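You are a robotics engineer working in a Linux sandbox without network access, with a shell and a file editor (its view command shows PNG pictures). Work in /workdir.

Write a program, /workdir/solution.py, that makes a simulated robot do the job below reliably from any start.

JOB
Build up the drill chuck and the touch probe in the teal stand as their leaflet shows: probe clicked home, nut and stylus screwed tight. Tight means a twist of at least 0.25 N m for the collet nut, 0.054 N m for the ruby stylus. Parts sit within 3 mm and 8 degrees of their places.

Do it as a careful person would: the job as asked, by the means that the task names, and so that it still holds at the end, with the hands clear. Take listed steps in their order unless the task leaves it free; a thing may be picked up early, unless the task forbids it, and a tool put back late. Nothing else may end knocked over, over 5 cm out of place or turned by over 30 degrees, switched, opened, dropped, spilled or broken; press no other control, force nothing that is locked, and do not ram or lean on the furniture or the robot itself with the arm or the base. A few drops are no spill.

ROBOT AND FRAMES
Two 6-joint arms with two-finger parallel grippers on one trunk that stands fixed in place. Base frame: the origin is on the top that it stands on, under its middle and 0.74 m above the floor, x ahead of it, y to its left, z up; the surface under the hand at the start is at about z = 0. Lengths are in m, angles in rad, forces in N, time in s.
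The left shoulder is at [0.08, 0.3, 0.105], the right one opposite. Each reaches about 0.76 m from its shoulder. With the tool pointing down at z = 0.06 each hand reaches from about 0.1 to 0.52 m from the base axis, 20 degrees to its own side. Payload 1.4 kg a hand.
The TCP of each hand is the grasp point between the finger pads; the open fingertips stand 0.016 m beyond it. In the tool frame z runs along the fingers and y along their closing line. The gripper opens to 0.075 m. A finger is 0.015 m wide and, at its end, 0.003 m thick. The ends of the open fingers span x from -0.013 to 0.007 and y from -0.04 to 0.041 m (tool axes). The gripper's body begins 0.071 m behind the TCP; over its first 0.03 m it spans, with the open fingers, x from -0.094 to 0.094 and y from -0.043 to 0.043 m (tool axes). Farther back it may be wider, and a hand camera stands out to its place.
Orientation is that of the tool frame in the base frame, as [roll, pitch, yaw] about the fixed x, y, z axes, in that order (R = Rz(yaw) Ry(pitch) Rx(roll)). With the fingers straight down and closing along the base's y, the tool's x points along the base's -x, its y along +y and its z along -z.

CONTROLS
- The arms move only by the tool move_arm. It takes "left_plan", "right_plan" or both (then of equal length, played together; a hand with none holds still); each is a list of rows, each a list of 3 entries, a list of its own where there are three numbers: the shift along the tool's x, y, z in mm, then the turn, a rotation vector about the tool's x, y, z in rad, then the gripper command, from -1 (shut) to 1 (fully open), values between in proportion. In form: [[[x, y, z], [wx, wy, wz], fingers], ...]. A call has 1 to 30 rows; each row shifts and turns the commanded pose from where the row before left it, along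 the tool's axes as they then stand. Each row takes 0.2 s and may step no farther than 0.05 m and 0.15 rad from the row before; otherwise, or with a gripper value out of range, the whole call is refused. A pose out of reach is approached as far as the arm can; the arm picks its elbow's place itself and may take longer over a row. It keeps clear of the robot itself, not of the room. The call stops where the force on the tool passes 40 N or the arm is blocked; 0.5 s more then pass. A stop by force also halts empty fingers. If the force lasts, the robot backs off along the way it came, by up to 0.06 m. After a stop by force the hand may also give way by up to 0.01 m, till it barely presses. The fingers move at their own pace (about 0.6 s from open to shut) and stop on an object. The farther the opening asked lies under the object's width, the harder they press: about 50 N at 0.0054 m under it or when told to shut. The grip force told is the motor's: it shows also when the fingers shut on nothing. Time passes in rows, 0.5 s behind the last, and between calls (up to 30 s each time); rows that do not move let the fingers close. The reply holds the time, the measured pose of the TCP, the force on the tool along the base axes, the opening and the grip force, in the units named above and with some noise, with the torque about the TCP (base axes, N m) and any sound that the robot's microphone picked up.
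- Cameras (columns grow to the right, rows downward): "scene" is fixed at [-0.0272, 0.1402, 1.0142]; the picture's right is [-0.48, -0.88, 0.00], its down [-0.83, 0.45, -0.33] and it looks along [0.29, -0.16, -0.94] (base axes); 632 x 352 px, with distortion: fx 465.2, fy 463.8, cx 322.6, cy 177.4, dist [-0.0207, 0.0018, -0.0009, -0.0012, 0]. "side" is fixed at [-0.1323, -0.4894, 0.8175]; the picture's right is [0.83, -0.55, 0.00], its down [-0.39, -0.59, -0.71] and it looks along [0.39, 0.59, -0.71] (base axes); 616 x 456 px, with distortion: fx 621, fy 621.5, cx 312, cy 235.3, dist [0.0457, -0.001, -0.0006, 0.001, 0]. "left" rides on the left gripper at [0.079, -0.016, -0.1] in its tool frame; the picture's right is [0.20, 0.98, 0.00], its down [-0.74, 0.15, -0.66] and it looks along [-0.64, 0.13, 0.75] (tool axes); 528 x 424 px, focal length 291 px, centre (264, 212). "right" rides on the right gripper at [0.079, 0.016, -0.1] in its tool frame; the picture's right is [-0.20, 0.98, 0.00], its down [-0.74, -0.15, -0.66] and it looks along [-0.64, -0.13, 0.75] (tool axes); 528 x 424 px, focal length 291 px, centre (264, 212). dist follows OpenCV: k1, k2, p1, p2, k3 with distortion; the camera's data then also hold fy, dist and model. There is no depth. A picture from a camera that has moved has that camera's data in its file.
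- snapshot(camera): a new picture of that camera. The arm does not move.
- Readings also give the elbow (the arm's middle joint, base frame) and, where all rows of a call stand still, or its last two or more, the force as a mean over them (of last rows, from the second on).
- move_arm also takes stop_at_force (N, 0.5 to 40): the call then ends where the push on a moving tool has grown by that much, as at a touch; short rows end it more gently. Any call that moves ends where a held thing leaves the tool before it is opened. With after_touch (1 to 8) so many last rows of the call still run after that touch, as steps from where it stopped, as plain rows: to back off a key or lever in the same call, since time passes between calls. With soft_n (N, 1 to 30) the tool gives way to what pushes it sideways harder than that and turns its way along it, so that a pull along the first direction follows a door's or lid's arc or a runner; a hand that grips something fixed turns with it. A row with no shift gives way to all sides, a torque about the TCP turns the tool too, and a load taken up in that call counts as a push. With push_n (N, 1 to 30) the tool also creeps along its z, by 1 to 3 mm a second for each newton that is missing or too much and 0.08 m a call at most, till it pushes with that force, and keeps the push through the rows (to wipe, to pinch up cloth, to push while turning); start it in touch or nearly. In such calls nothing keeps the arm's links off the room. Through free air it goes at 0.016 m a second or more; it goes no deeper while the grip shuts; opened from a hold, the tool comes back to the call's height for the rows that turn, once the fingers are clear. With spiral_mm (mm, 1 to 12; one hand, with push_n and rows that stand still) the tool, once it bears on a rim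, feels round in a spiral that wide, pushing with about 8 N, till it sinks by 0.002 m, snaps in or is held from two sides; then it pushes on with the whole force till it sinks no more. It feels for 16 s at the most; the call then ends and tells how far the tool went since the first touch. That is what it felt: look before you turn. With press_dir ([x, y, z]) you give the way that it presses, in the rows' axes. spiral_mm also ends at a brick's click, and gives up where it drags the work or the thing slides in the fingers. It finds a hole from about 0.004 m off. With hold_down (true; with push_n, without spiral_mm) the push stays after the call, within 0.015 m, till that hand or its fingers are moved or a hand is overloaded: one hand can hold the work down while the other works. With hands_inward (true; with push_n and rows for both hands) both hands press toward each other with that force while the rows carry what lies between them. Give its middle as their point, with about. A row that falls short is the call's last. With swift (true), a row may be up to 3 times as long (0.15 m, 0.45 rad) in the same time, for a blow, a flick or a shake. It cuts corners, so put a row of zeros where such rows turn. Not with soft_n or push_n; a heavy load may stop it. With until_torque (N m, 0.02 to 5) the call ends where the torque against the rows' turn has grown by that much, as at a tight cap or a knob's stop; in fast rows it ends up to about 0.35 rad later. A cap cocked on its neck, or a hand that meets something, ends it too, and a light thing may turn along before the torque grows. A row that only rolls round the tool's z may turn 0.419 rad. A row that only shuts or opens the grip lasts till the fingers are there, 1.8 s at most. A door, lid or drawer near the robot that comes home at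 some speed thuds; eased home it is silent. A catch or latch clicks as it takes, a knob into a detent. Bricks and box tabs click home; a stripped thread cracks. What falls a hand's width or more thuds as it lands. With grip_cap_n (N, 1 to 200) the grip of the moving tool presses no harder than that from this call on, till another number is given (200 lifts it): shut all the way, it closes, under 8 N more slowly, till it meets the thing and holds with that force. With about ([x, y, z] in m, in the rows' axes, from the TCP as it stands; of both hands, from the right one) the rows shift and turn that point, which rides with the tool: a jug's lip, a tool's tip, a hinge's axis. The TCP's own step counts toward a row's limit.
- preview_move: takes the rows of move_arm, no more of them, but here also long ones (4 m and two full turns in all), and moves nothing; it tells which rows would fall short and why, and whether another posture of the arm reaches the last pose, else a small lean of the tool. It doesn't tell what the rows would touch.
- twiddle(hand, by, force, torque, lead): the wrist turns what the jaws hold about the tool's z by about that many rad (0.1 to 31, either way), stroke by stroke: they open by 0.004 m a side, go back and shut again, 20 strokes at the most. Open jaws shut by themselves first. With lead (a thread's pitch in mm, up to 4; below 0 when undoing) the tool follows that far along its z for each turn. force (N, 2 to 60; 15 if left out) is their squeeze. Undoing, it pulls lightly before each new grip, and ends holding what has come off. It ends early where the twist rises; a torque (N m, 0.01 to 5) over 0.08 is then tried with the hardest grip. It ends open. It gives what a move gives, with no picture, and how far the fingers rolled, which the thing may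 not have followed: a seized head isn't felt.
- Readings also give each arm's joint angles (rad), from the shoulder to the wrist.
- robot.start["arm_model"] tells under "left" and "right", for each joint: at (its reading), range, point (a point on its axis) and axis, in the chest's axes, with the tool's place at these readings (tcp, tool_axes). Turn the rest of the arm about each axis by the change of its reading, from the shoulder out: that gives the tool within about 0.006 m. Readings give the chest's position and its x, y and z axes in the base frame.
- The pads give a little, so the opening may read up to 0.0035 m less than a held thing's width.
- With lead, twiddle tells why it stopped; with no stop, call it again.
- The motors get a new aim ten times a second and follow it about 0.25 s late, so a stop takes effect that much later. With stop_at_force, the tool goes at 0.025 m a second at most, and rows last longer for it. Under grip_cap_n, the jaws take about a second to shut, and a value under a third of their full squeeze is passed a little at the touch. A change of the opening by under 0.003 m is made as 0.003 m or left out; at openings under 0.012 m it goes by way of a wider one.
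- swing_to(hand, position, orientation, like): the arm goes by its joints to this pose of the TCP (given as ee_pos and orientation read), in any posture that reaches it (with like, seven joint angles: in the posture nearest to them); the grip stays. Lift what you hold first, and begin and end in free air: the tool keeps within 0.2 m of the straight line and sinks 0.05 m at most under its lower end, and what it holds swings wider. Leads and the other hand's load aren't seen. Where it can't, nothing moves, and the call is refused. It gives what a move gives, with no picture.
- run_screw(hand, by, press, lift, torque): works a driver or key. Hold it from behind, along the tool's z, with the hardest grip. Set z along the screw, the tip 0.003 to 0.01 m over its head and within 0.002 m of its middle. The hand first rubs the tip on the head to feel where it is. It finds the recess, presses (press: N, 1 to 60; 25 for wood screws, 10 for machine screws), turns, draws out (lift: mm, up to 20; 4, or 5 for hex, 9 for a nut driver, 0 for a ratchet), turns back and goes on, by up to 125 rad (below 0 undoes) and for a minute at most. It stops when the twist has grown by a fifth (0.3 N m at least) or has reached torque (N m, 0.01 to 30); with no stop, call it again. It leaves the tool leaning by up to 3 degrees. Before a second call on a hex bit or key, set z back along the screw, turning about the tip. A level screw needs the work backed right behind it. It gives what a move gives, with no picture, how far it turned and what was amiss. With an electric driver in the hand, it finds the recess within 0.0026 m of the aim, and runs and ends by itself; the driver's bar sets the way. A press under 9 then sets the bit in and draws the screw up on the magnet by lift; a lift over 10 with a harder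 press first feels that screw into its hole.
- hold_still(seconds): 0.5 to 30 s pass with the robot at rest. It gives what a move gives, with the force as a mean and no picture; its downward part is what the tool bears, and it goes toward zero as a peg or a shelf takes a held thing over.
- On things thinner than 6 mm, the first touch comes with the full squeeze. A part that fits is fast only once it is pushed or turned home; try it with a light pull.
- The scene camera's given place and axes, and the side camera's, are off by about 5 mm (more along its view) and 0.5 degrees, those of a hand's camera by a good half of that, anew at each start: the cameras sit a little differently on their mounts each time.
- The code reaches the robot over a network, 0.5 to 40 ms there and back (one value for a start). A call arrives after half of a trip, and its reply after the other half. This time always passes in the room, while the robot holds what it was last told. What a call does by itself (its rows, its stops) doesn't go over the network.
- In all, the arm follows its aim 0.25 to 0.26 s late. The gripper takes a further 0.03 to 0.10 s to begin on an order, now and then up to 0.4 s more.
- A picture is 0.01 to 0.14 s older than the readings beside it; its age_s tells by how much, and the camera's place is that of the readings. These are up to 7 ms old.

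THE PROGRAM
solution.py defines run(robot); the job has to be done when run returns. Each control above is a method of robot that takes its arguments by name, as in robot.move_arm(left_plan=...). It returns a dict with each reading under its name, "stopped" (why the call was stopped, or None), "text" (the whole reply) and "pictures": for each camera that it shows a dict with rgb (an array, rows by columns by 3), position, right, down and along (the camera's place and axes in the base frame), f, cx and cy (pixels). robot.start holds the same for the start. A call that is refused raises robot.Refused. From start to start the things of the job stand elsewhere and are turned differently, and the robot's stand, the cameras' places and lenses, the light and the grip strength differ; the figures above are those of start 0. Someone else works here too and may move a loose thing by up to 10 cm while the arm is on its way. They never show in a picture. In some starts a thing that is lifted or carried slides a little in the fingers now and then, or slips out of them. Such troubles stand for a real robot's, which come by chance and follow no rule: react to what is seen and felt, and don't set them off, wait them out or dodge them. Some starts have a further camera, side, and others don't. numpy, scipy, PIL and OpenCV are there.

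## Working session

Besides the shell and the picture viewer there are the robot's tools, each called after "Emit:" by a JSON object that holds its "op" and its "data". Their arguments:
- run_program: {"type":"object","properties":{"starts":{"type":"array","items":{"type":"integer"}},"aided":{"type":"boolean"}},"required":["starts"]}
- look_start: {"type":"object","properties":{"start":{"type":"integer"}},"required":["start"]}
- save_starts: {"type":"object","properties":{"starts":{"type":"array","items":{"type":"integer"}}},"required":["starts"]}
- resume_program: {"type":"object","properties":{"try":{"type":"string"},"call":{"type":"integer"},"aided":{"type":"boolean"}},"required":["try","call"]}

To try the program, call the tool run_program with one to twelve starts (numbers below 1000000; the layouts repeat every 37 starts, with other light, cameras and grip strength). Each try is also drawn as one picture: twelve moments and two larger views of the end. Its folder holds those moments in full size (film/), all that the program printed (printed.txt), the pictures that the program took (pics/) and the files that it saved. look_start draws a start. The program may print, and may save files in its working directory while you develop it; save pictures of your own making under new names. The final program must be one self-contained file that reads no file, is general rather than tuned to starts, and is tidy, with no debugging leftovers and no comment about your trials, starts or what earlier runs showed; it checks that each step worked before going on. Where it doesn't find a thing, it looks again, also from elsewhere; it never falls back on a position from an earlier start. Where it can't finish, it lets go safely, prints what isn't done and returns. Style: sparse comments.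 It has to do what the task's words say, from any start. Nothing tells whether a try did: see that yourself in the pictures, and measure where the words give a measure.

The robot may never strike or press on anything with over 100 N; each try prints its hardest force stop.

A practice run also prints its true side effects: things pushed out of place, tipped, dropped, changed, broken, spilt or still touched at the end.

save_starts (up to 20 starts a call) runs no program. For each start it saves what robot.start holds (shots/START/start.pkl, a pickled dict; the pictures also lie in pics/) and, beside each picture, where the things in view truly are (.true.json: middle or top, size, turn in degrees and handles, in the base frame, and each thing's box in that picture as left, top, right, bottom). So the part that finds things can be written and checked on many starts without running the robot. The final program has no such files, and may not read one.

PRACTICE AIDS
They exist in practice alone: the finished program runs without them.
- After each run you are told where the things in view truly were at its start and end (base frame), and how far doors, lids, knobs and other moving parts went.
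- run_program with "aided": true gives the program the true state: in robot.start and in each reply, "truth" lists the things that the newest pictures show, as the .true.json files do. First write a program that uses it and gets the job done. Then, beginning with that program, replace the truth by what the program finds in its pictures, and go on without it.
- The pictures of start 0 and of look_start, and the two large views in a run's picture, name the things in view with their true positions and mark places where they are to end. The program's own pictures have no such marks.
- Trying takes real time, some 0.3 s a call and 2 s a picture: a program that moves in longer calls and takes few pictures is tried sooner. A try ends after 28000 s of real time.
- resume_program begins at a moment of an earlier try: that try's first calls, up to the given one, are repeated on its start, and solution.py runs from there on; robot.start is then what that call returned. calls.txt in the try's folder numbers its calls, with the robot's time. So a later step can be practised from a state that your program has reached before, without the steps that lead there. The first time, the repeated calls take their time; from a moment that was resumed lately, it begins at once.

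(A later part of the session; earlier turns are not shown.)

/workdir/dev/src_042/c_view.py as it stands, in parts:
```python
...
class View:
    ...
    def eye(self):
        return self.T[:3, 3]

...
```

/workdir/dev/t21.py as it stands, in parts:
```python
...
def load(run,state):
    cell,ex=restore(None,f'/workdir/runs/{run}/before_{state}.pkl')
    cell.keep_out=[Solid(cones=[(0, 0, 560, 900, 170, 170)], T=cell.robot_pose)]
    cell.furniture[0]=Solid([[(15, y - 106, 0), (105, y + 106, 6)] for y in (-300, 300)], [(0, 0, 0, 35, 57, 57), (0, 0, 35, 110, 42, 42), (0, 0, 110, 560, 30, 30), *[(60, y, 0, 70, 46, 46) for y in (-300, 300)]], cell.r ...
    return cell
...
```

View /workdir/runs/044_start128/film.png

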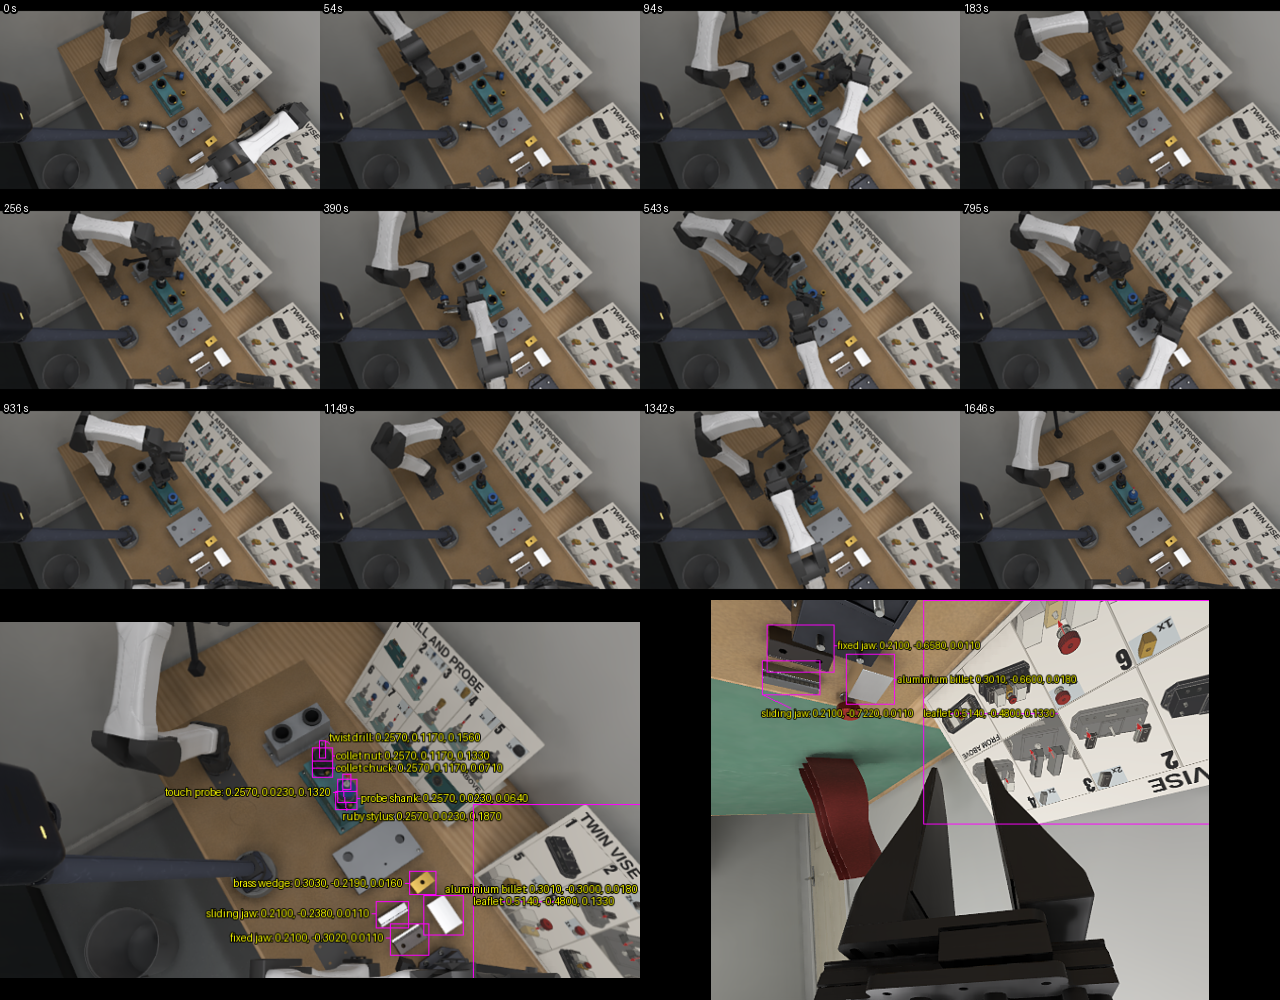

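```bash
cd /workdir && cat > dev/t42.py <<'EOF'
import pickle,numpy as np,sys,glob
from scipy.spatial.transform import Rotation as R
np.set_printoptions(precision=1,suppress=True,linewidth=200)
def P(r,h):
    T=np.eye(4);T[:3,3]=r[h+'_ee_pos'];T[:3,:3]=R.from_euler('xyz',r[h+'_orientation']).as_matrix();return T
L=pickle.load(open('runs/044_start128/log.pkl','rb'));h='right'
last=None
for i,(n,k,r) in enumerate(L):
    if n!='move_arm' or h+'_plan' not in k: continue
    M=P(r,h)
    if 248<=i<=366:
        C=last.copy()
        for row in k[h+'_plan']:
            S=np.eye(4);S[:3,3]=np.array(row[0])/1000;S[:3,:3]=R.from_rotvec(row[1]).as_matrix();C=C@S
        print(i,len(k[h+'_plan']),'cmd',(C-last)[:3,3]*1000,'moved',(M-last)[:3,3]*1000,'z %.1f'%(M[2,3]*1000),'q4 %.3f'%r['right_joint angles'][4],'dt %.1f'%(r['clock']-clock),(r['stopped'] or '')[:55])
    last=M;clock=r['clock']
EOF
python dev/t42.py; grep -n -B8 -A8 "was blocked" runs/030_start13/dev.txt | cut -c1-200 | head -40; sed -n 140,165p src/b_model.py | cut -c1-220
```

```text
248 1 cmd [-0.9 -0.1  1.8] moved [-1.2 -1.   0.7] z 202.6 q4 -0.307 dt 0.7 
249 1 cmd [-0.5  1.3  1.1] moved [0.4 0.  0.5] z 203.1 q4 -0.300 dt 0.8 
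250 1 cmd [-0.4  1.   0.6] moved [0.  1.3 1.5] z 204.6 q4 -0.309 dt 0.7 
251 1 cmd [ 0.9 -1.3 -1.1] moved [ 0.  -0.4  0. ] z 204.6 q4 -0.307 dt 0.8 
252 1 cmd [-0.2 -0.1 -1.1] moved [ 0.2 -0.2 -0.1] z 204.5 q4 -0.307 dt 0.7 
253 1 cmd [-0.  -0.2 -0.9] moved [ 0.1 -0.1 -0.2] z 204.3 q4 -0.311 dt 0.8 
257 1 cmd [-0.1  0.2 -1.7] moved [ 0.1 -0.5 -0.2] z 204.1 q4 -0.309 dt 2.3 
258 1 cmd [-1.6  1.6 -1.2] moved [-1.7  1.8 -1.5] z 202.6 q4 -0.333 dt 0.7 
259 1 cmd [0.2 0.  0.4] moved [ 0.2 -0.6 -2.4] z 200.2 q4 -0.319 dt 0.8 
260 1 cmd [ 1.4 -0.2  2.8] moved [0.8 0.1 1.3] z 201.5 q4 -0.326 dt 0.7 
261 1 cmd [ 1.1 -0.6  1.4] moved [ 0.6 -0.3 -0.1] z 201.4 q4 -0.326 dt 0.7 
262 1 cmd [ 0.4 -0.3  1.5] moved [ 0.8 -0.6  0.3] z 201.7 q4 -0.326 dt 0.8 
263 1 cmd [-0.5  0.3  1.1] moved [0.3 0.4 2.3] z 204.0 q4 -0.326 dt 0.7 
264 1 cmd [-1.5  0.2 -1.1] moved [-0.4  0.  -0.5] z 203.5 q4 -0.323 dt 0.8 
265 1 cmd [-1.6  0.4 -3.1] moved [ -4.7  -3.3 -23.3] z 180.2 q4 -0.257 dt 1.2 stopped in row 1 (right hand): the arm was blocked; the
266 4 cmd [ 4.7 11.6 23.8] moved [5.4 7.5 7.7] z 187.9 q4 -0.496 dt 1.9 stopped in row 4 (right hand): the arm was blocked; the
267 1 cmd [0. 0. 0.] moved [0.1 0.  0.1] z 188.0 q4 -0.497 dt 0.7 
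269 3 cmd [ 1.9  5.3 42.1] moved [ 1.3  2.  17.8] z 205.8 q4 -0.494 dt 1.2 
270 2 cmd [-2.6 -5.3  7. ] moved [-3.8 -7.7  6.1] z 211.9 q4 -0.281 dt 1.0 
271 1 cmd [-0.4  2.5  1.1] moved [-2.   2.3  1. ] z 212.9 q4 -0.276 dt 0.7 
282 1 cmd [ 2.5  0.  -7.4] moved [ 2.  -0.7 -4.9] z 208.0 q4 -0.220 dt 26.2 
283 1 cmd [ 1.6  0.9 -1.1] moved [ -2.1  -3.2 -23.7] z 184.3 q4 -0.161 dt 1.3 stopped in row 1 (right hand): the arm was blocked; the
284 3 cmd [ 6.5 10.1 56.6] moved [ 7.7  6.9 40.9] z 225.2 q4 -0.297 dt 1.4 
285 2 cmd [ -3.4  -3.9 -19. ] moved [ -5.2  -3.8 -14.9] z 210.3 q4 -0.216 dt 0.9 
286 1 cmd [-0.5  2.  -3.4] moved [-0.6  1.  -1.6] z 208.7 q4 -0.218 dt 0.7 
287 1 cmd [ 0.1  1.1 -1.7] moved [ 0.3  0.8 -3.2] z 205.5 q4 -0.220 dt 0.8 
288 1 cmd [-0.1  0.3  1.6] moved [-0.1  0.4  1. ] z 206.5 q4 -0.225 dt 0.7 
289 1 cmd [-0.2 -0.1 -2.4] moved [0.2 1.5 0.6] z 207.1 q4 -0.246 dt 0.8 
290 1 cmd [ 1.7 -3.  -3.4] moved [ 0.5 -2.4 -3.4] z 203.7 q4 -0.229 dt 0.7 
291 1 cmd [ 0.8 -0.1  0.3] moved [ 1.6 -1.3 -0.4] z 203.3 q4 -0.229 dt 0.8 
292 1 cmd [-0.8  1.1  0.7] moved [0.2 1.3 2. ] z 205.3 q4 -0.251 dt 0.8 
293 1 cmd [-1.7  0.2 -1.4] moved [-2.1  0.5 -2.9] z 202.4 q4 -0.237 dt 0.7 
294 1 cmd [-0.7  0.6  1.7] moved [0.2 0.  0.3] z 202.7 q4 -0.239 dt 0.8 
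295 1 cmd [-0.2  0.   1.3] moved [-0.3 -0.1  0.4] z 203.1 q4 -0.237 dt 0.7 
296 1 cmd [-0.6  0.5  1. ] moved [0.  0.4 0.5] z 203.6 q4 -0.230 dt 0.8 
300 1 cmd [-0.6 -1.5 -0.8] moved [-0.5  0.2  0.6] z 204.2 q4 -0.230 dt 2.2 
301 1 cmd [-0.6 -1.7 -1.7] moved [-0.4 -2.1 -1. ] z 203.2 q4 -0.232 dt 0.8 
302 1 cmd [-0.2  0.5 -0.6] moved [-1.5  0.2 -1. ] z 202.2 q4 -0.239 dt 0.7 
303 1 cmd [1.2 0.3 0.2] moved [ 1.3 -0.5 -0.2] z 202.0 q4 -0.239 dt 0.8 
304 1 cmd [ 1.9 -0.3  0.4] moved [ 0.6 -0.9 -0.2] z 201.8 q4 -0.220 dt 0.7 
305 1 cmd [1.2 0.6 0.7] moved [0.7 1.7 1.4] z 203.2 q4 -0.236 dt 0.9 
306 1 cmd [ 0.1 -0.8 -0.7] moved [ 0.9 -0.6 -0.3] z 202.9 q4 -0.236 dt 0.7 
307 1 cmd [-0.4 -0.5 -0.4] moved [-0.5  0.1 -0.5] z 202.4 q4 -0.232 dt 0.8 
308 1 cmd [-0.4 -0.3 -3.1] moved [-0.5  0.2 -0.6] z 201.8 q4 -0.232 dt 0.7 
309 1 cmd [-0.4 -0.3 -3. ] moved [-0.5 -0.2 -1.9] z 199.9 q4 -0.239 dt 0.8 
310 1 cmd [-0.5  0.4 -3. ] moved [ 0.8  0.3 -3.4] z 196.5 q4 -0.267 dt 0.7 
311 1 cmd [ 0.1 -0.9 -3.2] moved [ 0.  -0.1 -3.3] z 193.2 q4 -0.283 dt 0.8 
312 1 cmd [ 0.2 -0.7 -3.9] moved [ -3.9  -4.2 -24.8] z 168.4 q4 -0.232 dt 1.2 stopped in row 1 (right hand): the arm was blocked; the
313 4 cmd [ 6.3 12.4 21.3] moved [ 7.9  7.5 19.7] z 188.1 q4 -0.510 dt 1.5 
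314 1 cmd [ 1.5 -5.  -1.3] moved [ 1.6 -2.  -0.9] z 187.2 q4 -0.504 dt 0.7 
316 3 cmd [ 1.6  6.1 42.3] moved [ 1.6  3.2 29. ] z 216.2 q4 -0.552 dt 1.2 
317 4 cmd [-7.3 -6.2 -4.6] moved [-8.8 -7.4 -4.9] z 211.3 q4 -0.180 dt 1.4 
318 1 cmd [0.1 3.3 1.5] moved [0.6 1.7 2.6] z 213.9 q4 -0.178 dt 0.7 
329 1 cmd [ 0.6 -1.  -9. ] moved [ 2.5  0.5 -4.2] z 209.7 q4 -0.314 dt 24.1 
330 1 cmd [-3.6  0.4 -2.9] moved [ -7.2  -2.8 -26. ] z 183.7 q4 -0.253 dt 1.3 stopped in row 1 (right hand): the arm was blocked; the
331 3 cmd [ 5.7  8.7 57.1] moved [ 2.6 -0.9 11.8] z 195.5 q4 -0.298 dt 1.6 stopped in row 3 (right hand): the arm was blocked; the
332 2 cmd [ 3.2  9.6 45.1] moved [ 3.9  7.4 43.2] z 238.7 q4 -0.414 dt 1.0 
333 2 cmd [ -0.3  -5.9 -33. ] moved [ -2.6  -2.5 -26.6] z 212.1 q4 -0.311 dt 0.9 
334 1 cmd [ 0.9 -1.3 -5.2] moved [ 1.1 -1.  -6.4] z 205.7 q4 -0.326 dt 0.8 
335 1 cmd [ 0.4 -0.7  1.3] moved [ 0.6 -0.8 -1.2] z 204.5 q4 -0.318 dt 0.7 
336 1 cmd [-0.2  0.2  2.5] moved [-0.5 -0.2 -0.7] z 203.8 q4 -0.312 dt 0.8 
337 1 cmd [-1.6  1.6  0.4] moved [-0.9  1.1  2. ] z 205.8 q4 -0.332 dt 0.7 
338 1 cmd [-0.5  0.3 -2. ] moved [ 1.2 -0.7 -0.4] z 205.4 q4 -0.326 dt 0.9 
339 1 cmd [-0.2  0.1 -1.5] moved [-1.1  0.5 -0.4] z 205.0 q4 -0.328 dt 0.7 
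340 1 cmd [-0.8  0.5 -0.9] moved [-0.5  0.8 -0.2] z 204.8 q4 -0.339 dt 0.8 
341 1 cmd [ 0.1 -0.5 -1. ] moved [-0.8 -0.1 -1.8] z 203.0 q4 -0.330 dt 0.7 
342 1 cmd [ 0.5 -0.1  1.1] moved [ -2.7  -4.7 -23.4] z 179.6 q4 -0.262 dt 1.4 stopped in row 1 (right hand): the arm was blocked; the
343 3 cmd [ 5.9  9.7 58. ] moved [ 6.3  5.7 45.8] z 225.4 q4 -0.415 dt 1.1 
344 2 cmd [ -1.1  -3.2 -22.4] moved [ -6.2  -6.6 -44. ] z 181.4 q4 -0.251 dt 1.5 stopped in row 2 (right hand): the arm was blocked; the
348 3 cmd [ 5.7  9.8 56.2] moved [ 5.3  5.  47. ] z 228.4 q4 -0.407 dt 3.3 
349 2 cmd [ -0.9  -2.  -25.2] moved [  0.1  -1.4 -18.8] z 209.6 q4 -0.360 dt 0.9 
350 1 cmd [-0.2 -0.3 -5.5] moved [-0.5  1.2 -3.8] z 205.8 q4 -0.349 dt 0.8 
351 1 cmd [ 0.5 -1.4 -1.7] moved [-0.3 -0.7 -2. ] z 203.8 q4 -0.347 dt 0.7 
352 1 cmd [ 0.3 -0.4  0.4] moved [ 0.4 -0.5 -2.9] z 200.9 q4 -0.340 dt 0.8 
353 1 cmd [0.3 0.1 3.4] moved [ -4.4  -2.6 -23.4] z 177.5 q4 -0.283 dt 1.2 stopped in row 1 (right hand): the arm was blocked; the
354 3 cmd [ 5.   8.8 60.2] moved [ 4.1  4.8 52. ] z 229.5 q4 -0.422 dt 1.2 
355 2 cmd [ -0.2  -2.9 -26.2] moved [  0.6  -2.9 -20.2] z 209.3 q4 -0.340 dt 0.9 
356 1 cmd [ 0.1  0.4 -3.6] moved [-0.3  1.3 -3. ] z 206.3 q4 -0.346 dt 0.8 
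357 1 cmd [ 0.4 -0.9 -3.1] moved [ 0.1 -0.2 -4. ] z 202.3 q4 -0.356 dt 0.7 
358 1 cmd [ 0.3 -0.6 -3. ] moved [ 1.2  0.4 -3.8] z 198.5 q4 -0.358 dt 0.8 
359 1 cmd [-0.9 -0.9 -2.9] moved [-0.6 -0.4 -2.5] z 196.0 q4 -0.380 dt 0.7 
360 1 cmd [-0.6 -0.4 -3.1] moved [ 0.2 -0.5 -2.1] z 193.9 q4 -0.398 dt 0.8 
361 1 cmd [-0.4 -0.1 -4.3] moved [-0.8  1.2 -4.7] z 189.2 q4 -0.433 dt 0.7 
362 2 cmd [-0.8 -0.6 -6.8] moved [ 0.3 -1.  -7.5] z 181.7 q4 -0.452 dt 1.1 
363 3 cmd [  0.2  -0.4 -10.7] moved [  0.2   0.1 -10.5] z 171.2 q4 -0.506 dt 1.2 
364 3 cmd [ -1.7   0.7 -12.3] moved [ -3.4   2.2 -11.5] z 159.7 q4 -0.583 dt 1.1 
365 2 cmd [ 1.7 -1.3 -8.4] moved [ 1.5 -1.2 -8.1] z 151.6 q4 -0.607 dt 1.0 
366 1 cmd [ 2.  -1.1 -4.4] moved [ 0.8 -0.4 -6. ] z 145.6 q4 -0.628 dt 0.7 
340-  sight 1 0.75 [ -0.6   1.2  -3.1 -11.8   2.5  -0.1]
341-    probe true [  1.  -47.5 142. ] 1 -85.0 mine-true (array([-1.1,  1.8,  3. ]), 1)
342-  hover tcp [ -2.6 -50.5 148.8] miss [ 0.1  0.1  1.   1.7 -3.9 -4.8] lag [  3.    1.7  -1.8  10.2 -14.    5.9] [ 0.1 -1.6 -2. ] F [-0.1 -0.9 -4.1] open 38.8
343-     low [ 1.  -0.5 12.9] [ 2.9 -0.9] 2.7 [-0.6 -1.3  0.6]
344-     low [ 1.3 -0.5 12.9] [-5.9 -0.5] 5.5 [ 0.  -0.3 -2.2]
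345-  height 128.9
346-   press 4 [ -2.7 -50.  147.2] [0.4 2.  2.4] None 
347-   press 7 [ -2.6 -49.8 144.7] [2.6 2.1 5.3] None 
348:   press 10 [ -3.2 -49.  145.9] [-0.1  1.3  0.5] stopped in row 3 (right hand): the arm was blocked; the commanded pose is now the measured one 
349-  standing 1 [(np.float64(0.91), np.float64(121.3)), (np.float64(0.91), np.float64(121.4))] [  0.5 -47.7 121.3] [14.7 -1.6]
350-    probe true [  1.  -47.5 136. ] 2 -84.0 mine-true (array([-0.3, -0.3,  1.8]), 1)
351-  turner left lean 18.0 span 100.0
352-   press 4 [ -3.7 -45.2 150.4] [ 1.3 -0.1  5.3] None 
353-   press 7 [ -3.6 -45.3 150.4] [-0.2 -1.8  7.8] None 
354-   press 10 [ -3.5 -45.1 150.3] [-0.3 -1.3 10.3] None 
355-   press 13 [ -3.5 -45.1 149.8] [ 0.4  0.  12.7] None 
356-   press 16 [ -3.8 -45.  146.4] [-1.  -0.6 11.9] None heard: snap
HOLDER = [(-68.4, 3, STEEL), (-66.5, 4.7, STEEL), (-62.4, 4.7, STEEL), (-61, 3, STEEL), (-48.3, 3, STEEL), (-48.3, 8.7, STEEL),
          (0, 15.9, DARK), (0, 23, DARK), (7.3, 23, DARK), (11, 19.3, DARK), (15, 23, DARK), (20, 23, DARK)]
# Turned profiles as (z, radius, material up to the next point), the bore at the top, the mass, and the tilts it can rest at.
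PROFILES = {
    "shank": (HOLDER + [(20, 20, BLUE), (36, 20, BLUE)], 10, 0.45, (76, 84, 91, 180)),
    "probe": ([(-12, 10, STEEL), (0, 10, STEEL), (0, 20, STEEL), (8.5, 20, DARK), (18, 20, BLUE), (34.5, 20, BLUE),
               (45, 10.8, BLUE)], 3, 0.2, (90, 0, 180)),
    "chuck": (HOLDER + [(20, 15.5, STEEL), (37, 15.5, STEEL), (50, 15.8, STEEL)], 12.3, 0.48, (76, 84, 91, 180)),
    "nut": ([(0, 20.5, DARK), (16.3, 20.5, DARK), (23, 17, DARK)], 8.2, 0.15, (0, 90, 180)),
    "collet": ([(0, 9, GOLD), (25, 12.2, GOLD), (32, 12.2, GOLD)], 6.5, 0.05, (0, 84, 180)),
    "drill": ([(0, 6, STEEL), (50, 6, DARK), (92, 6, DARK), (96, 0.5, DARK)], 0, 0.05, (90, 0)),
    "stylus": ([(-6, 2, STEEL), (0, 2, STEEL), (0, 7, STEEL), (12, 7, STEEL), (12, 2, STEEL), (51.5, 2, RUBY),
                (53, 3.5, RUBY), (55, 4, RUBY), (57, 3.5, RUBY), (59, 1, RUBY)], 0, 0.01, (93,)),
}
FOOT_BORES = {"nut": 0.016, "collet": 0.0065}
MARK_AT = {"shank": 0.028, "probe": 0.026, "chuck": 0.01, "nut": 0.011, "collet": 0.016, "drill": 0.07, "stylus": 0.055}
ORDER = "chuck", "shank", "collet", "drill", "nut", "probe", "stylus"
SEEK_ORDER = "shank", "chuck", "probe", "nut", "collet", "drill", "stylus"
PUT_TILTS = {"shank": [86], "probe": [90], "chuck": [89], "nut": [0, 90], "collet": [0, 84], "drill": [90], "stylus": [93]}
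PLATE_HOLES = {"drill": (-0.058, -0.2105, 0.004), "stylus": (0.004, -0.2105, 0.0197)}


class Part(Solid):
    def __init__(self, name):
        rows, bore, self.mass, rests = PROFILES[name]
        super().__init__(cones=[(0, 0, a[0], b[0], a[1], b[1]) for a, b in zip(rows, rows[1:]) if b[0] > a[0]], dark=True)
```

```bash
cd /workdir && cat src/h_grasp.py; grep -hE "take (chuck|shank|probe)" runs/0{38,39,40,43,44}*/dev.txt | awk '{print $2, $7}' | sort | uniq -c
```

```text
# ---------------------------------------------------------------- grasps

# A grip: the spot on the part's axis, how far beyond the TCP that lies on the pads, the part's width there,
# and how much wider the fingers open. The tight ones are for parts that lie awkwardly.
GRIPS = {"chuck": [(10, 4, 46, 12), (37, 5, 31.5, 12)], "shank": [(10, 4, 46, 12)], "probe": [(19, 5, 40, 12)],
         "nut": [(11, 9, 41, 12)], "collet": [(28, 10, 24.4, 12)], "drill": [(68, 4, 12, 12)], "stylus": [(8, 12, 14, 12)]}
TIGHT_GRIPS = {"chuck": [(10, 9, 46, 7), (37, 9, 31.5, 7), (-14, 9, 29.5, 7)],
               "shank": [(10, 9, 46, 7), (18, 9, 46, 6), (28, 9, 40, 7), (-14, 9, 29.5, 7)],
               "probe": [(19, 9, 40, 6), (28, 9, 40, 6), (8, 9, 40, 6)],
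               "nut": [(10, 11, 41, 7), (13, 12, 41, 7), (4, 12, 41, 7)], "collet": [(28, 11, 24.4, 6), (8, 11, 20.5, 8)],
               "drill": [(60, 12.5, 12, 9)], "stylus": [(6, 12.5, 14, 8)]}
# Where there is no room beside a lying part, two of its end faces are pinched. The drill is taken by the end that sticks out.
END_GRIPS = {"chuck": [(10, 33, 20, 10)], "shank": [(18, 33, 36, 10)], "probe": [(16.5, 18.5, 57, 9)],
             "nut": [(11.5, 26, 23, 10)], "collet": [(16, 16, 32, 10)], "stylus": [],
             "drill": [(8, 12.5, 12, 8), (25, 12.5, 12, 8), (42, 12.5, 12, 8), (84, 12.5, 12, 8)]}
ROLLS = np.radians(np.arange(-180, 180, 10))
LEANS = np.radians([15, 25, 35, 45, 52, 58, 65, 72, 80, 90, 105, 120, 135, 150, 165])
LEANS = np.r_[LEANS, -LEANS]
PLAIN, ENDWISE = np.eye(4), spin(Z, PI / 2)  # the fingers close across the part's axis, or along it
PAD = np.vstack([beads([np.interp(z, [-21, 2, 9, 16], [-40, -20, -12, -5]), 0, z], [7, 0, z], 14) for z in np.linspace(-21, 16, 26)])


def grip_pose(roll, lean, along, depth, manner=PLAIN):
    """The tool in a part's frame, leaning so far from pointing down along the part's axis."""
    return spin(Z, roll) @ pose(along * Z) @ spin(Y, PI - lean) @ manner @ pose([0.003, 0, -depth])


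def grip_width(part, hold):
    """How wide a part is at the widest spot that the pads cover."""
    spots = carry(hold, PAD)
    return 2 * np.sqrt((part.radius(spots[..., 2]).clip(0) ** 2 - (spots[..., :2] ** 2).sum(-1)).max(-1).clip(0))


def room_at(cell, arm, poses, opening, without=()):
    """The room at these tool poses; less near the end of the arm's range."""
    q = arm.solve(poses, roughly=True)
    ok = (slack(q) > 0.02) & (poses[..., 2, 2] < 0.1)
    room = np.full(ok.shape, -1.0)
    if ok.any():
        q[ok] = arm.solve(poses[ok])
        ok &= slack(q) > 0.02
    if ok.any():
        ease = np.minimum((slack(q[ok]) - 0.02) / 10, (nimbleness(q[ok]) - 0.05) / 3)
        room[ok] = np.minimum(cell.clearance(arm, q[ok], opening, without, alone=True), np.where(ease > 0, ease, -1))
    return room


def room_along(cell, arm, poses, opening, without=()):
    """The least room over a series of poses; the first axis runs along the series."""
    room = np.full(poses.shape[1:-2], 1.0)
    for T in poses:
        ok = room > -0.004
        if ok.any():
            room[ok] = np.minimum(room[ok], room_at(cell, arm, T[ok], opening, without))
    return room


def pick_room(cell, arm, part, grips, opening):
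    """Room for taking a part with these grips, and whether to come along the fingers or from above."""
    T = part.T @ grips
    room = room_along(cell, arm, np.array([pose(up * Z) @ T for up in (0, 0.05, 0.025)]), opening, (part,))
    ways = np.full((2, *room.shape), -1.0)
    T, ok = T[room > -0.004], room > -0.004
    for way, at in zip(ways, (lambda d: T @ pose(-d * Z), lambda d: pose(d * Z) @ T)) if len(T) else ():
        way[ok] = room_along(cell, arm, np.array([at(d) for d in (0, 0.015, 0.03, 0.05)]), opening)
    return np.minimum(room, ways.max(0)), ways[1] > ways[0] + 0.001


def spread_out(room, steps):
    """Rates each of ROLLS by its room and by that of its neighbours."""
    return room.clip(-1, 0.004) + 0.02 * sum(np.roll(room.clip(-0.005), k, -1) for k in range(-steps, steps + 1))


class Grasp:
    def __init__(self, arm, grip, lean, roll=0.0, room=0.0, above=False, manner=PLAIN):
        self.arm, self.lean, self.room, self.above, self.manner = arm, lean, room, above, manner
        self.along, depth, self.width, play = np.array(grip) * MM
        self.opening = self.width + play
        self.hold = grip_pose(roll, lean, self.along, depth, manner)


def grasps(cell, part, grips, manner=PLAIN):
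    """For each arm, grip and lean the roomiest way of taking a part where it is."""
    found = []
    for arm in cell.arms:
        for grip in grips:
            along, depth, width, play = np.array(grip) * MM
            fitting = grip_width(part, grip_pose(0.0, LEANS, along, depth)) < width + 0.0025
            leans = np.repeat([PI / 2, -PI / 2], 3) if manner is ENDWISE else LEANS[fitting]
            rolls = ROLLS + np.arange(len(leans))[:, None] % 3 * (ROLLS[1] - ROLLS[0]) / 3
            room, above = pick_room(cell, arm, part, grip_pose(rolls, leans[:, None], along, depth, manner), width + play)
            found += [Grasp(arm, grip, leans[i], rolls[i, j], room[i, j], above[i, j], manner)
                      for i, j in enumerate(spread_out(room, 3).argmax(1)) if room[i, j] > -0.003]
    return found


def most_room(picks):
    return max([grasp.room for grasp in picks], default=-1)


def ways_to_take(cell, part):
    picks, lying = grasps(cell, part, GRIPS[part.name]), np.sin(tilt(part.T)) > 0.5
    if lying if part.name in PLATE_HOLES else most_room(picks) < 0.0015:
        picks += grasps(cell, part, TIGHT_GRIPS[part.name])
    if lying and most_room(picks) < 0.0005:
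        picks += grasps(cell, part, END_GRIPS[part.name], PLAIN if part.name == "drill" else ENDWISE)
    for aside in (0.007, 0.010, 0.0115, 0.013) if part.name == "collet" and not lying else ():
        if most_room(picks) < 0.0005:  # right beside the robot's body, only the pads' edges get to it
            picks += grasps(cell, part, TIGHT_GRIPS["collet"][:1], pose(-aside * X))
    return picks


# For each part: its socket, what takes it, and the height of its foot or flange
# when it meets the mouth, when the fit gets snug, when it may be let go at the earliest and at the latest, and at home.
SEATS = {"chuck": (SOCKET_Y, None, 159, 100, 94, 86, 80), "shank": (-SOCKET_Y, None, 159, 100, 94, 86, 80),
         "collet": (SOCKET_Y, "chuck", 130, 120, 118, 111, 108), "drill": (SOCKET_Y, "collet", 140, 139, 120, 109, 108),
         "nut": (SOCKET_Y, "drill", 204, 130, 132, 126, 121.7), "probe": (-SOCKET_Y, "shank", 128, 127, 125, 116, 116),
         "stylus": (-SOCKET_Y, "probe", 167, 166.5, 165, 162, 161)}
HOVER = 0.012
MOST_DROOP = 0.042  # an arm that hangs farther below its command counts as blocked


class Seat:
    def __init__(self, cell, part):
        self.cell, self.part = cell, part
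        self.y, host, *heights = SEATS[part.name]
        self.host = cell.parts[host] if host and cell.parts[host] not in cell.loose else None
        self.mouth, self.snug, self.inside, self.release, self.home = np.array(heights) * MM

    def at(self, height, roll=0.0):
        place = carry(self.host.T, np.array([self.host.z[-1] * Z]))[0, :2] if self.host else (0, self.y)
        return pose([*place, height]) @ spin(Z, roll)

    def holds_part(self):
        T = self.part.T
        return T is not None and norm(T[:2, 3] - self.at(0)[:2, 3]) < 0.005 and tilt(T) < 0.12 and 0.07 < T[2, 3] < self.inside

    def room(self, arm, hold, opening):
        """For each of ROLLS, the room that the arm has while it puts the part in."""
        heights = self.release, self.mouth + HOVER, (self.mouth + self.release) / 2
        poses = np.array([self.at(z, ROLLS) @ hold for z in heights])
        frames = chain(np.nan_to_num(arm.solve(poses[0], roughly=True)))
        give = weight_torque(frames, [(6, self.part.mass, carry(inv(hold), self.part.centre)[0])]) / STIFFNESS
        droop = norm((jacobian(frames)[:, :3] * give[:, None]).sum(-1), axis=1)
        return np.minimum(room_along(self.cell, arm, poses, opening, (self.part,)), (MOST_DROOP - droop) / 4)

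    def rate(self, grasp):
        """How well a grasp serves for putting the part in; below zero if it doesn't."""
        room = self.room(grasp.arm, grasp.hold, grasp.opening) if abs(grasp.lean) < 1.6 and grasp.manner is PLAIN else np.zeros(1)
        if (room > 0.0005).sum() < 3:
            return -1
        return 0.004 + min(room.max(), 0.003) + 0.0003 * min((room > 0).sum(), 10) - 0.002 * abs(abs(grasp.lean) - 0.6)


CRAMPED = Solid(BODY.boxes / MM, [(60, y, -100, 100, 100, 100) for y in (-300, 300)])  # where the hands hardly get


def shoves(cell, part, drag):
    """Ways of moving a hemmed-in part into the open with the shut fingertips, set behind it or, to drag it, on its top.

    Each is a rating, the arm, its first pose, the shift and whether it drags.
    """
    lying, axis = np.sin(tilt(part.T)) > 0.5, part.T[:3, 2]
    angles = np.arctan2(axis[1], axis[0]) + np.radians(np.arange(-20, 21, 4) if lying else np.arange(0, 180, 20))
    skin, lengths, found, n = carry(part.T, part.skin), np.arange(16 if lying else 5) * 0.01, [], 3000
    for way in spin(Z, np.r_[angles, angles + PI])[:, :3, 0]:
        swept = skin + lengths[:, None, None] * way
        space = np.minimum.reduce([solid.distance(swept) for solid in cell.solids(part) + cell.furniture + cell.keep_out])
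        free = np.minimum.accumulate(space.min(1)) > min(space[0].min(), 0) - 0.003
        gain = np.minimum(space, CRAMPED.distance(carry(inv(cell.robot_pose), swept)) - 0.005).clip(-0.03, 0.03).mean(1)
        gain = (gain - gain[0] - 0.04 * lengths) * free
        if gain.max() < 0.001:
            continue
        end = 0 if (way @ axis if lying else axis[2]) > 0 else -1
        offsets = cell.random.uniform(-1, 1, (n, 2)) * (0.001 + 0.6 * part.r[end]) - [0, 0.001]
        if drag:
            spots = [*carry(part.T, part.centre)[0, :2], skin[:, 2].max() - 0.003] + offsets @ [np.cross(Z, way), way]
        else:
            behind = carry(part.T, np.array([part.z[end] * Z]))[0] - 0.012 * way + (0 if lying else 0.008 * Z - part.r.max() * way)
            spots = behind + offsets @ [np.cross(Z, way), Z]
        fingers = cell.random.normal(size=(n, 3)) * (0.5 if drag else 0.3) - Z
        first = frame(spots, fingers, cell.random.normal(size=(n, 3))) @ pose(-0.014 * Z)
        shift = (lengths[gain.argmax()] + 0.01) * way
        onward, down = np.vstack([np.linspace(0.15 * shift, shift, 6), shift + 0.04 * Z]), np.outer([0.05, 0.025, 0.011 * drag], Z)
        worth = gain.max() + 0.1 * lying * abs(way @ axis) - drag * (0.02 if lying else 0.003)
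        for arm in cell.arms:
            room = room_along(cell, arm, pose(onward[:, None]) @ first, 0, (part,))
            if (ok := room > -0.001).any():
                room[ok] = np.minimum(room[ok], room_along(cell, arm, pose(down[:, None]) @ first[ok], 0))
            rating = np.where(room > -0.001, 3 * room.clip(-1, 0.002) - norm(offsets, axis=1), -1)
            found.append((rating.max() + worth, arm, first[rating.argmax()], shift, drag))
    return found


def resting_places(cell, part):
    """Free poses to put a part down in, and how well it can be taken to its seat from each."""
    x, y, heading = cell.random.uniform((-0.21, -0.3, -PI), (0.16, 0.34, PI), (3000, 3)).T
    T = part.at_rest(x, y, heading, cell.random.choice(part.put_tilts, len(x)))
    T = T[cell.room_for(moved_balls(T, part.balls), (part,), 1) > 0.025][:300]
    seat, onward, thin = Seat(cell, part), np.zeros(len(T)), part.name in PLATE_HOLES
    leans = np.radians([35, 45, 52, 58, -35, -45, -58] + [65, 72, 80, 90, -72, -90] * thin)
    for arm in cell.arms:
        for grasp in (Grasp(arm, grip, lean) for grip in GRIPS[part.name][:1] + TIGHT_GRIPS[part.name] * thin for lean in leans):
            if (rating := seat.rate(grasp)) > 0:
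                room = level_room(cell, part, grasp, T).max(1)
                onward = np.maximum(onward, (room > 0.001) * (rating + room.clip(0, 0.008)))
    return T, onward


def level_room(cell, part, grasp, places):
    """For each place and each of ROLLS, the room for a grasp there whose fingers close about level."""
    hold = inv(grasp.arm.load_pose) if grasp.arm.load else grasp.hold
    T = places[:, None] @ spin(Z, ROLLS) @ hold
    level = (np.abs(T[..., 2, 1]) < 0.2) & (T[..., 2, 2] < 0)
    room = np.full(level.shape, -1.0)
    room[level] = room_along(cell, grasp.arm, np.array([T[level], pose(0.05 * Z) @ T[level]]), grasp.opening, (part,))
    return room
      2 chuck -105.0
      1 chuck -120.0
      2 chuck -35.0
      3 chuck -45.0
      1 chuck -52.0
      2 chuck -58.0
      1 chuck -65.0
      1 chuck -72.0
      4 chuck -80.0
      1 chuck -90.0
      8 chuck 105.0
      2 chuck 120.0
      1 chuck 35.0
      3 chuck 45.0
     15 chuck 52.0
      3 chuck 58.0
      6 chuck 65.0
      8 chuck 72.0
      5 chuck 80.0
     10 chuck 90.0
      1 probe -105.0
      2 probe -120.0
      3 probe -45.0
      3 probe -52.0
      2 probe -58.0
      5 probe -65.0
      1 probe -72.0
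      3 probe -90.0
      2 probe 105.0
      3 probe 120.0
      1 probe 52.0
      9 probe 58.0
      1 probe 65.0
      3 probe 72.0
      5 probe 80.0
      7 probe 90.0
      1 shank -120.0
      3 shank -35.0
      9 shank -45.0
      3 shank -52.0
      2 shank -58.0
      3 shank -72.0
      1 shank -80.0
      6 shank -90.0
      4 shank 105.0
      1 shank 120.0
      1 shank 135.0
      3 shank 45.0
     14 shank 52.0
      7 shank 58.0
      2 shank 65.0
      3 shank 72.0
      7 shank 80.0
      3 shank 90.0
      2 way 10.0
```

```bash
cd /workdir && cat src/i_handle.py
```

```text
# ---------------------------------------------------------------- taking and putting

def back_off(cell, arm):
    """Takes the open hand out from round a part, by the roomiest way."""
    T = arm.tool
    ways = [unit(-T[:3, 2] * a + Z * b) for a, b in ((1, 0), (1, 1), (0, 1), (1, -0.3))]
    poses = pose(np.array([0.008, 0.016, 0.03, 0.05])[:, None, None] * ways) @ T
    way = ways[room_along(cell, arm, poses, arm.opening).argmax()]
    poses = pose(np.linspace(0.006, 0.05, 7)[:, None] * way) @ T
    poses = poses[np.minimum.accumulate(slack(arm.solve(poses))) > -0.02]
    if len(poses):
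        arm.through(poses)


def let_go(cell, arm):
    arm.relax()
    arm.load = None
    arm.grip(arm.grasp.opening)
    back_off(cell, arm)


def check_hold(cell, arm):
    """Sees how the load sits in the fingers now."""
    view, part = cell.look(arm), arm.load
    for size in (1, 2.5):
        part.T = arm.tool @ arm.load_pose
        spread = spread_in(arm.tool, size * np.array([0.002, 0.0005, 0.002]), size * np.array([0.012, 0.06, 0.012]))
        share = refit(cell, part, [view], spread, arm.grasp.along)
        say('  hold', part.name, view.placed, round(share, 2), mm(gap(arm.tool @ arm.load_pose, part.T))); keep(view, 'hold_' + part.name, cell, [part])  #D
        if share > 0.55:
            arm.load_pose = inv(arm.tool) @ part.T
            break
    part.T = arm.tool @ arm.load_pose
    return view


def take(cell, part, grasp):
    """Picks a part up. False if the arm has no way there."""
    arm, cell.handled = grasp.arm, part

    def before(distance):
        T = part.T @ grasp.hold
        return pose(distance * Z) @ T if grasp.above else T @ pose(-distance * Z)

    rest(cell, cell.other(arm))
    arm.grip(grasp.opening, grip_cap_n=200)
    if not cell.travel(arm, arm.solve(before(0.05))) or not arm.reaches(before(-0.003)):
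        say('  no way to take', part.name, arm.name, mm(grasp.along), np.degrees(grasp.lean).round())  #D
        return False
    view, thought = cell.look(arm), part.T
    share = refit(cell, part, [view], rest_doubt(thought) / 3)
    if share < 0.5:
        part.T = thought
        share = refit(cell, part, [view], rest_doubt(thought) * 3) - 0.05
    say('  take', part.name, arm.name, 'at', mm(grasp.along), 'lean', np.degrees(grasp.lean).round(), 'room', mm(grasp.room), view.placed, round(share, 2), mm(gap(thought, part.T))); keep(view, 'take_' + part.name, cell, [part])  #D
    if share < 0.5:
        raise Trouble(f"the {part.name} isn't where it was")
    arm.grasp = grasp
    for distance, within in ((0.03, 0.002), (0.018, 0.0012), (0.008, 0.0012), (0, 0.001)):
        arm.move(before(distance), 0.04)
        arm.settle(before(distance), within, 3)
        if norm(gap(arm.tool, before(distance))[:3]) > 0.004:
            st(arm, '  held up', before(distance))  #D
            arm.move(before(0.05), 0.04)
            return False
    st(arm, '  at', before(0))  #D
    arm.grip(0)
    st(arm, '  shut', before(0))  #D
    if not -0.004 < arm.opening - grasp.width < 0.002:
        raise Trouble(f"the fingers missed the {part.name}")
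    arm.load, arm.load_pose, arm.bearing = part, inv(grasp.hold), 1.0
    start = arm.tool
    for up in (0.008, 0.02, 0.05):
        arm.move(pose(up * Z) @ start, 0.04)
    check_hold(cell, arm)
    return True


def lower(arm, goal, snug, wary, press=0.004):
    """Lowers the load to a pose or till it bears, steering it above the height snug and going slowly near the heights wary."""
    part, owed = arm.load, 0
    while (left := (height := part.T[2, 3]) - goal[2, 3]) > 0.0007 and owed < press + max(0, height - max(wary) - 0.004):
        step = min(left + 0.001, np.clip(np.abs(height - np.array(wary)).min() / 2, 0.003, 0.012))
        steered = pose((left - step) * Z) @ goal @ inv(arm.load_pose)
        arm.move(steered if height > snug else pose(-step * Z) @ arm.tool, 0.025)
        owed = max(0, owed + step - (height - part.T[2, 3]) - 0.0002)
        say('     low', mm(part.T[:3, 3] - goal[:3, 3]), mm(part.T[:2, 2]), mm(owed), arm.force)  #D


def rate_places(cell, part, grasp, places, onward):
    room = level_room(cell, part, grasp, places)
    return np.where(room > 0.0005, room.clip(0, 0.004) + (onward - 0.01 * norm(places[:, :2, 3] - part.T[:2, 3], axis=1))[:, None] + 0.01, -1)


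def put_down(cell, arm, places, onward):
    """Lays the load on the bench, in the best of these places. False if the arm gets to none."""
    part = arm.load
    rating = rate_places(cell, part, arm.grasp, places, onward)
    for i in np.argsort(-rating.max(1))[:5]:
        goal = places[i] @ spin(Z, ROLLS[rating[i].argmax()])
        T = goal @ inv(arm.load_pose)
        if rating[i].max() > 0 and cell.travel(arm, arm.solve(pose(0.04 * Z) @ T), 0.7) and arm.reaches(pose(-0.01 * Z) @ T):
            say('  put down', mm(goal[:3, 3]), goal[:3, 2].round(2), mm(onward[i]))  #D
            check_hold(cell, arm)
            lower(arm, pose(-0.006 * Z) @ goal, 0, [goal[2, 3] + 0.004], 0.003)
            arm.relax()
            arm.load = None
            arm.grip(arm.opening + 0.004)
            let_go(cell, arm)
            part.T = goal
            view = cell.look(arm)
            locate(cell, part, [view], goal[:3, 3], 0.07)
            keep(view, 'laid_' + part.name, cell, [part] * (part.T is not None)); check(cell, cell.robot.truth, [part.name])  #D
            if part.T is None:
                part.T = goal
                search(cell, part)
            return True
    return False


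def ranked(cell, options, rating):
    """The options that serve, best first. The whim shuffles them, so that a second go is not the same as the first."""
    ratings = np.array([rating(option) for option in options])
    return [options[i] for i in np.argsort(-ratings - cell.whim * cell.random.random(len(options))) if ratings[i] > -0.5]


def lay_open(cell, part, picks, places, onward):
    """Moves a part to a place that it can be taken to its seat from. False if the hands can't get at it."""
    def ease(grasp):
        return 4 * min(grasp.room, 0.004) - 0.15 * abs(grasp.along - part.centre[0, 2])

    for grasp in ranked(cell, ranked(cell, picks, ease)[:10], lambda g: ease(g) + rate_places(cell, part, g, places, onward).max())[:4]:
        if take(cell, part, grasp):
            if not put_down(cell, grasp.arm, places, onward):
                raise Trouble(f"there is no place to put the {part.name}")
            return True
    return False


def make_room(cell, part):
    """Moves the loose part that is nearest to this one out of the way."""
    apart = {other: part.distance(carry(other.T, other.skin)).min() + 0.035 * (other.name in PLATE_HOLES)
             for other in cell.loose if other is not part and other.T is not None}
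    return any(lay_open(cell, other, ways_to_take(cell, other), *resting_places(cell, other))
               for other in sorted(apart, key=apart.get) if apart[other] < 0.05)


def shove(cell, part):
    """Slides a part into the open. False if it stays where it is."""
    options = shoves(cell, part, False) + (shoves(cell, part, True) if part.mass < 0.2 else [])
    for _, arm, first, shift, drag in ranked(cell, options, lambda option: option[0])[:4]:
        rest(cell, cell.other(arm))
        arm.grip(0, grip_cap_n=10)
        if cell.travel(arm, arm.solve(pose(0.05 * Z) @ first)) and arm.reaches(first):
            break
    else:
        return False
    view, start = cell.look(arm), part.T
    if refit(cell, part, [view], rest_doubt(start)) > 0.55:
        first = pose(carry(part.T, part.centre)[0] - carry(start, part.centre)[0]) @ first
    say('  shove', drag, mm(gap(start, part.T)), part.name, arm.name, mm(first[:3, 3]), first[:3, 2].round(2), first[:3, 0].round(2), mm(shift), view.placed); keep(view, 'shove', cell, [part])  #D
    for step in np.vstack([np.outer([0.025, 0.012, 0.005, 0], Z), np.linspace(0, shift, int(norm(shift) / 0.008) + 2)[1:]]):
        arm.move(pose(step) @ first, 0.03)
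        st(arm, '    shoving', pose(step) @ first)  #D
        if drag and not step.any():
            arm.relax()
            arm.push, first = np.r_[-2 * Z, 0, 0, 0], arm.tool
        if norm(gap(arm.tool, pose(step) @ first)[:3]) > 0.009:
            break
        part.T = pose(step * [1, 1, 0]) @ start
    arm.relax()
    arm.shift(-0.004 * unit(shift))
    arm.shift(0.05 * Z)
    arm.grip(0.04)
    search(cell, part)
    return norm(gap(start, part.T)[:2]) > 0.005


def fetch(cell, part):
    """Takes a part so that it can go to its seat. Where it lies badly for that, it is first put down in another pose."""
    seat = Seat(cell, part)
    for _ in range(4):
        picks = ways_to_take(cell, part)
        direct = [grasp for grasp in picks if grasp.room > 0.0005 and grasp.along > 0]
        for grasp in ranked(cell, direct, lambda g: seat.rate(g) + 2 * min(g.room, 0.004))[:4]:
            if take(cell, part, grasp):
                return grasp.arm
        if not (lay_open(cell, part, picks, *resting_places(cell, part)) or shove(cell, part) or make_room(cell, part)):
            break
    raise Trouble(f"the hands can't get at the {part.name}")


def rescue(cell, part):
    """Moves a part into the open now, if the parts that are built in before it would hem it in."""
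    built, usual = [Part(other.name) for other in cell.loose[:cell.loose.index(part)]], cell.keep_out
    for ghost in built:
        ghost.T = pose([0, SEATS[ghost.name][0], SEATS[ghost.name][-1] * MM])
    cell.keep_out = usual + built
    room_then = most_room(ways_to_take(cell, part))
    places = room_then < 0 and resting_places(cell, part)
    cell.keep_out = usual
    if places and most_room(picks := ways_to_take(cell, part)) > room_then + 0.001:
        say('rescue', part.name, mm(most_room(picks)))  #D
        lay_open(cell, part, picks, *places)
```

```bash
cd /workdir && ls dev/*.py | tr '\n' ' '; cat dev/x0.py; head -20 dev/t30.py; sed -n 80,160p src/a_geom.py
```

```text
dev/armfit.py dev/armfit2.py dev/body.py dev/body2.py dev/body3.py dev/body4.py dev/body5.py dev/body6.py dev/closeups.py dev/cmd.py dev/cmd2.py dev/crop.py dev/dead.py dev/det.py dev/e1.py dev/e2.py dev/e3.py dev/exp_head.py dev/final_042.py dev/geo_fix.py dev/geo_fix2.py dev/geo_parts.py dev/h.py dev/harness.py dev/kin.py dev/kin0.py dev/kinlib.py dev/lay.py dev/leaf.py dev/lg.py dev/lib.py dev/m.py dev/mkD.py dev/mont.py dev/o1.py dev/o2.py dev/o3.py dev/ortho0.py dev/recal.py dev/replay.py dev/resid.py dev/resid2.py dev/resid3.py dev/resid4.py dev/resid5.py dev/resid6.py dev/resid7.py dev/resid8.py dev/scenefit.py dev/shape.py dev/shape2.py dev/stops.py dev/sub.py dev/t1.py dev/t10.py dev/t11.py dev/t12.py dev/t13.py dev/t14.py dev/t15.py dev/t16.py dev/t17.py dev/t18.py dev/t19.py dev/t2.py dev/t20.py dev/t21.py dev/t22.py dev/t23.py dev/t24.py dev/t25.py dev/t26.py dev/t27.py dev/t28.py dev/t29.py dev/t3.py dev/t30.py dev/t31.py dev/t32.py dev/t33.py dev/t34.py dev/t35.py dev/t4.py dev/t40.py dev/t41.py dev/t42.py dev/t5.py dev/t6.py dev/t7.py dev/t8.py dev/t9.py dev/two.py dev/vis0.py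 dev/w.py dev/x0.py dev/x1.py dev/x2.py dev/x3.py dev/x4.py dev/x5.py dev/x6.py dev/x7.py dev/x8.py run_=run
def run(robot):
    r=Log(robot)
    try: run_(r)
    finally:
        say('END',r.last['clock'],len(r.log)-1,round(time.time()-T0));r.save()
__name__='x';exec(open('/workdir/dev/t21.py').read())
for run,at in (('039_start25',None),('039_start27',(-.139,.1805)),('039_start27',(-.1475,.211)),('039_start27',(-.13,.23))):
  cell=load(run,'collet');p=cell.parts['collet']
  if at: p.T=pose([*at,0])
  print(run,mm(carry(inv(cell.robot_pose),p.T[None,:3,3])), mm(most_room(ways_to_take(cell,p))))
  for drag in (False,True):
    t0=time.time();S=ranked(cell,shoves(cell,p,drag),lambda o:o[0]);print(' ',drag,len(S),round(time.time()-t0,1))
    for s in S[:3]: print('    ',round(s[0],4),s[1].name,mm(s[3]),s[2][:3,2].round(2),s[2][:3,0].round(2))
for n in ('drill','stylus'):
    cell=load('039_start27',n);t0=time.time();T,on=resting_places(cell,cell.parts[n]);print(n,len(T),(on>0).sum(),on.max(),time.time()-t0)
    return np.stack(np.meshgrid(*axes, indexing="ij"), -1).reshape(-1, len(axes))


# ---------------------------------------------------------------- the arm's build

JOINT_AT = np.array([[0, 0, 0], [20, 0, 0], [0, 0, 264], [245, 0, 60], [0, 0, -74], [0, 0, 0]]) * MM
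JOINT_AXIS = np.array([Z, Y, Y, Y, X, Z])
LOW = np.array([-2.5, -1.5, -1.25, -3.07, -1.5, -2.03])
HIGH = np.array([2.5, 2.02, 1.45, -0.07, 1.5, 2.03])
FLANGE = pose([-0.044, 0, -0.1663], PI * Y)
LINK_MASS = [(1, 1.47, (0, 0, 0.13)), (2, 0.98, (0.12, 0, 0.054)), (3, 0.47, (0, 0, -0.058)), (5, 0.7, (0, 0, -0.07))]
FULL_OPEN = 0.075


def chain(q):
    """Frames of the six links and of the tool, from the shoulder."""
    steps = pose(JOINT_AT, q[..., None] * JOINT_AXIS)
    frames = [steps[..., 0, :, :]]
    for j in range(1, 6):
        frames.append(frames[-1] @ steps[..., j, :, :])
    return frames + [frames[-1] @ FLANGE]


def joints_for(T):
    """Joint angles for tool poses given from the shoulder; NaN where out of reach."""
    H = T @ inv(FLANGE)
    x, y, z = np.moveaxis(H[..., :3, 3], -1, 0)
    heading = np.arctan2(y, x)
    M = spin(Z, -heading) @ H
    pitch = np.arctan2(M[..., 0, 2], M[..., 2, 2])
    u, v = np.hypot(x, y) - 0.02 + 0.074 * np.sin(pitch), z + 0.074 * np.cos(pitch)
    upper, fore = 0.264, np.hypot(0.245, 0.06)
    with np.errstate(invalid="ignore"):
        bend = np.arccos((u * u + v * v - upper ** 2 - fore ** 2) / (2 * upper * fore))
    shoulder = np.arctan2(u, v) - np.arctan2(fore * np.sin(bend), upper + fore * np.cos(bend))
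    elbow = bend + np.arctan2(0.06, 0.245) - PI / 2
    wrist = (pitch - shoulder - elbow + 1.5 * PI) % (2 * PI) - 1.5 * PI
    return np.stack([heading, shoulder, elbow, wrist, -np.arcsin(np.clip(M[..., 1, 2], -1, 1)),
                     np.arctan2(M[..., 1, 0], M[..., 1, 1])], -1)


def outreach(q):
    """How far the wrist stands ahead of the first joint's axis."""
    upper, fore, hand = np.moveaxis(np.cumsum(q[..., 1:4], -1), -1, 0)
    return 0.02 + 0.264 * np.sin(upper) + 0.245 * np.cos(fore) + 0.06 * np.sin(fore) - 0.074 * np.sin(hand)


def jacobian(frames):
    axes = np.stack([F[..., :3, :3] @ axis for F, axis in zip(frames, JOINT_AXIS)], -2)
    levers = np.stack([frames[-1][..., :3, 3] - F[..., :3, 3] for F in frames[:6]], -2)
    return np.concatenate([np.cross(axes, levers), axes], -1).swapaxes(-1, -2)


def nimbleness(q):
    """Near zero where the arm is close to a posture that it can't be steered in."""
    return np.linalg.svd(jacobian(chain(q)), compute_uv=False)[..., -1]


def slack(q):
    return np.nan_to_num(np.minimum(q - LOW, HIGH - q).min(-1), nan=-1)


def weight_torque(frames, weights):
    torque = np.zeros(frames[0].shape[:-2] + (6,))
    for link, mass, centre in weights:
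        at = carry(frames[link], np.array([centre]))[..., 0, :]
        for j in range(1, min(link, 5) + 1):
            lever = np.cross(at - frames[j][..., :3, 3], -9.81 * mass * Z)
            torque[..., j] += (lever * (frames[j][..., :3, :3] @ JOINT_AXIS[j])).sum(-1)
    return torque


def beads(a, b, n):
    return np.linspace(a, b, n) * MM


def finger_balls():
    """Balls (x, y, z, radius) that fill a finger whose pad lies in the plane y = 0."""
    rows = []
    for z, back, front, thick, n in [(14, -4, 5, 4, 4), (10, -9, 5, 5, 4), (5, -14, 5, 7, 4), (-1, -19, 4, 9, 4),
                                     (-8, -24, 4, 11, 4), (-17, -30, 3, 14, 4), (-28, -38, 1, 18, 4),
```

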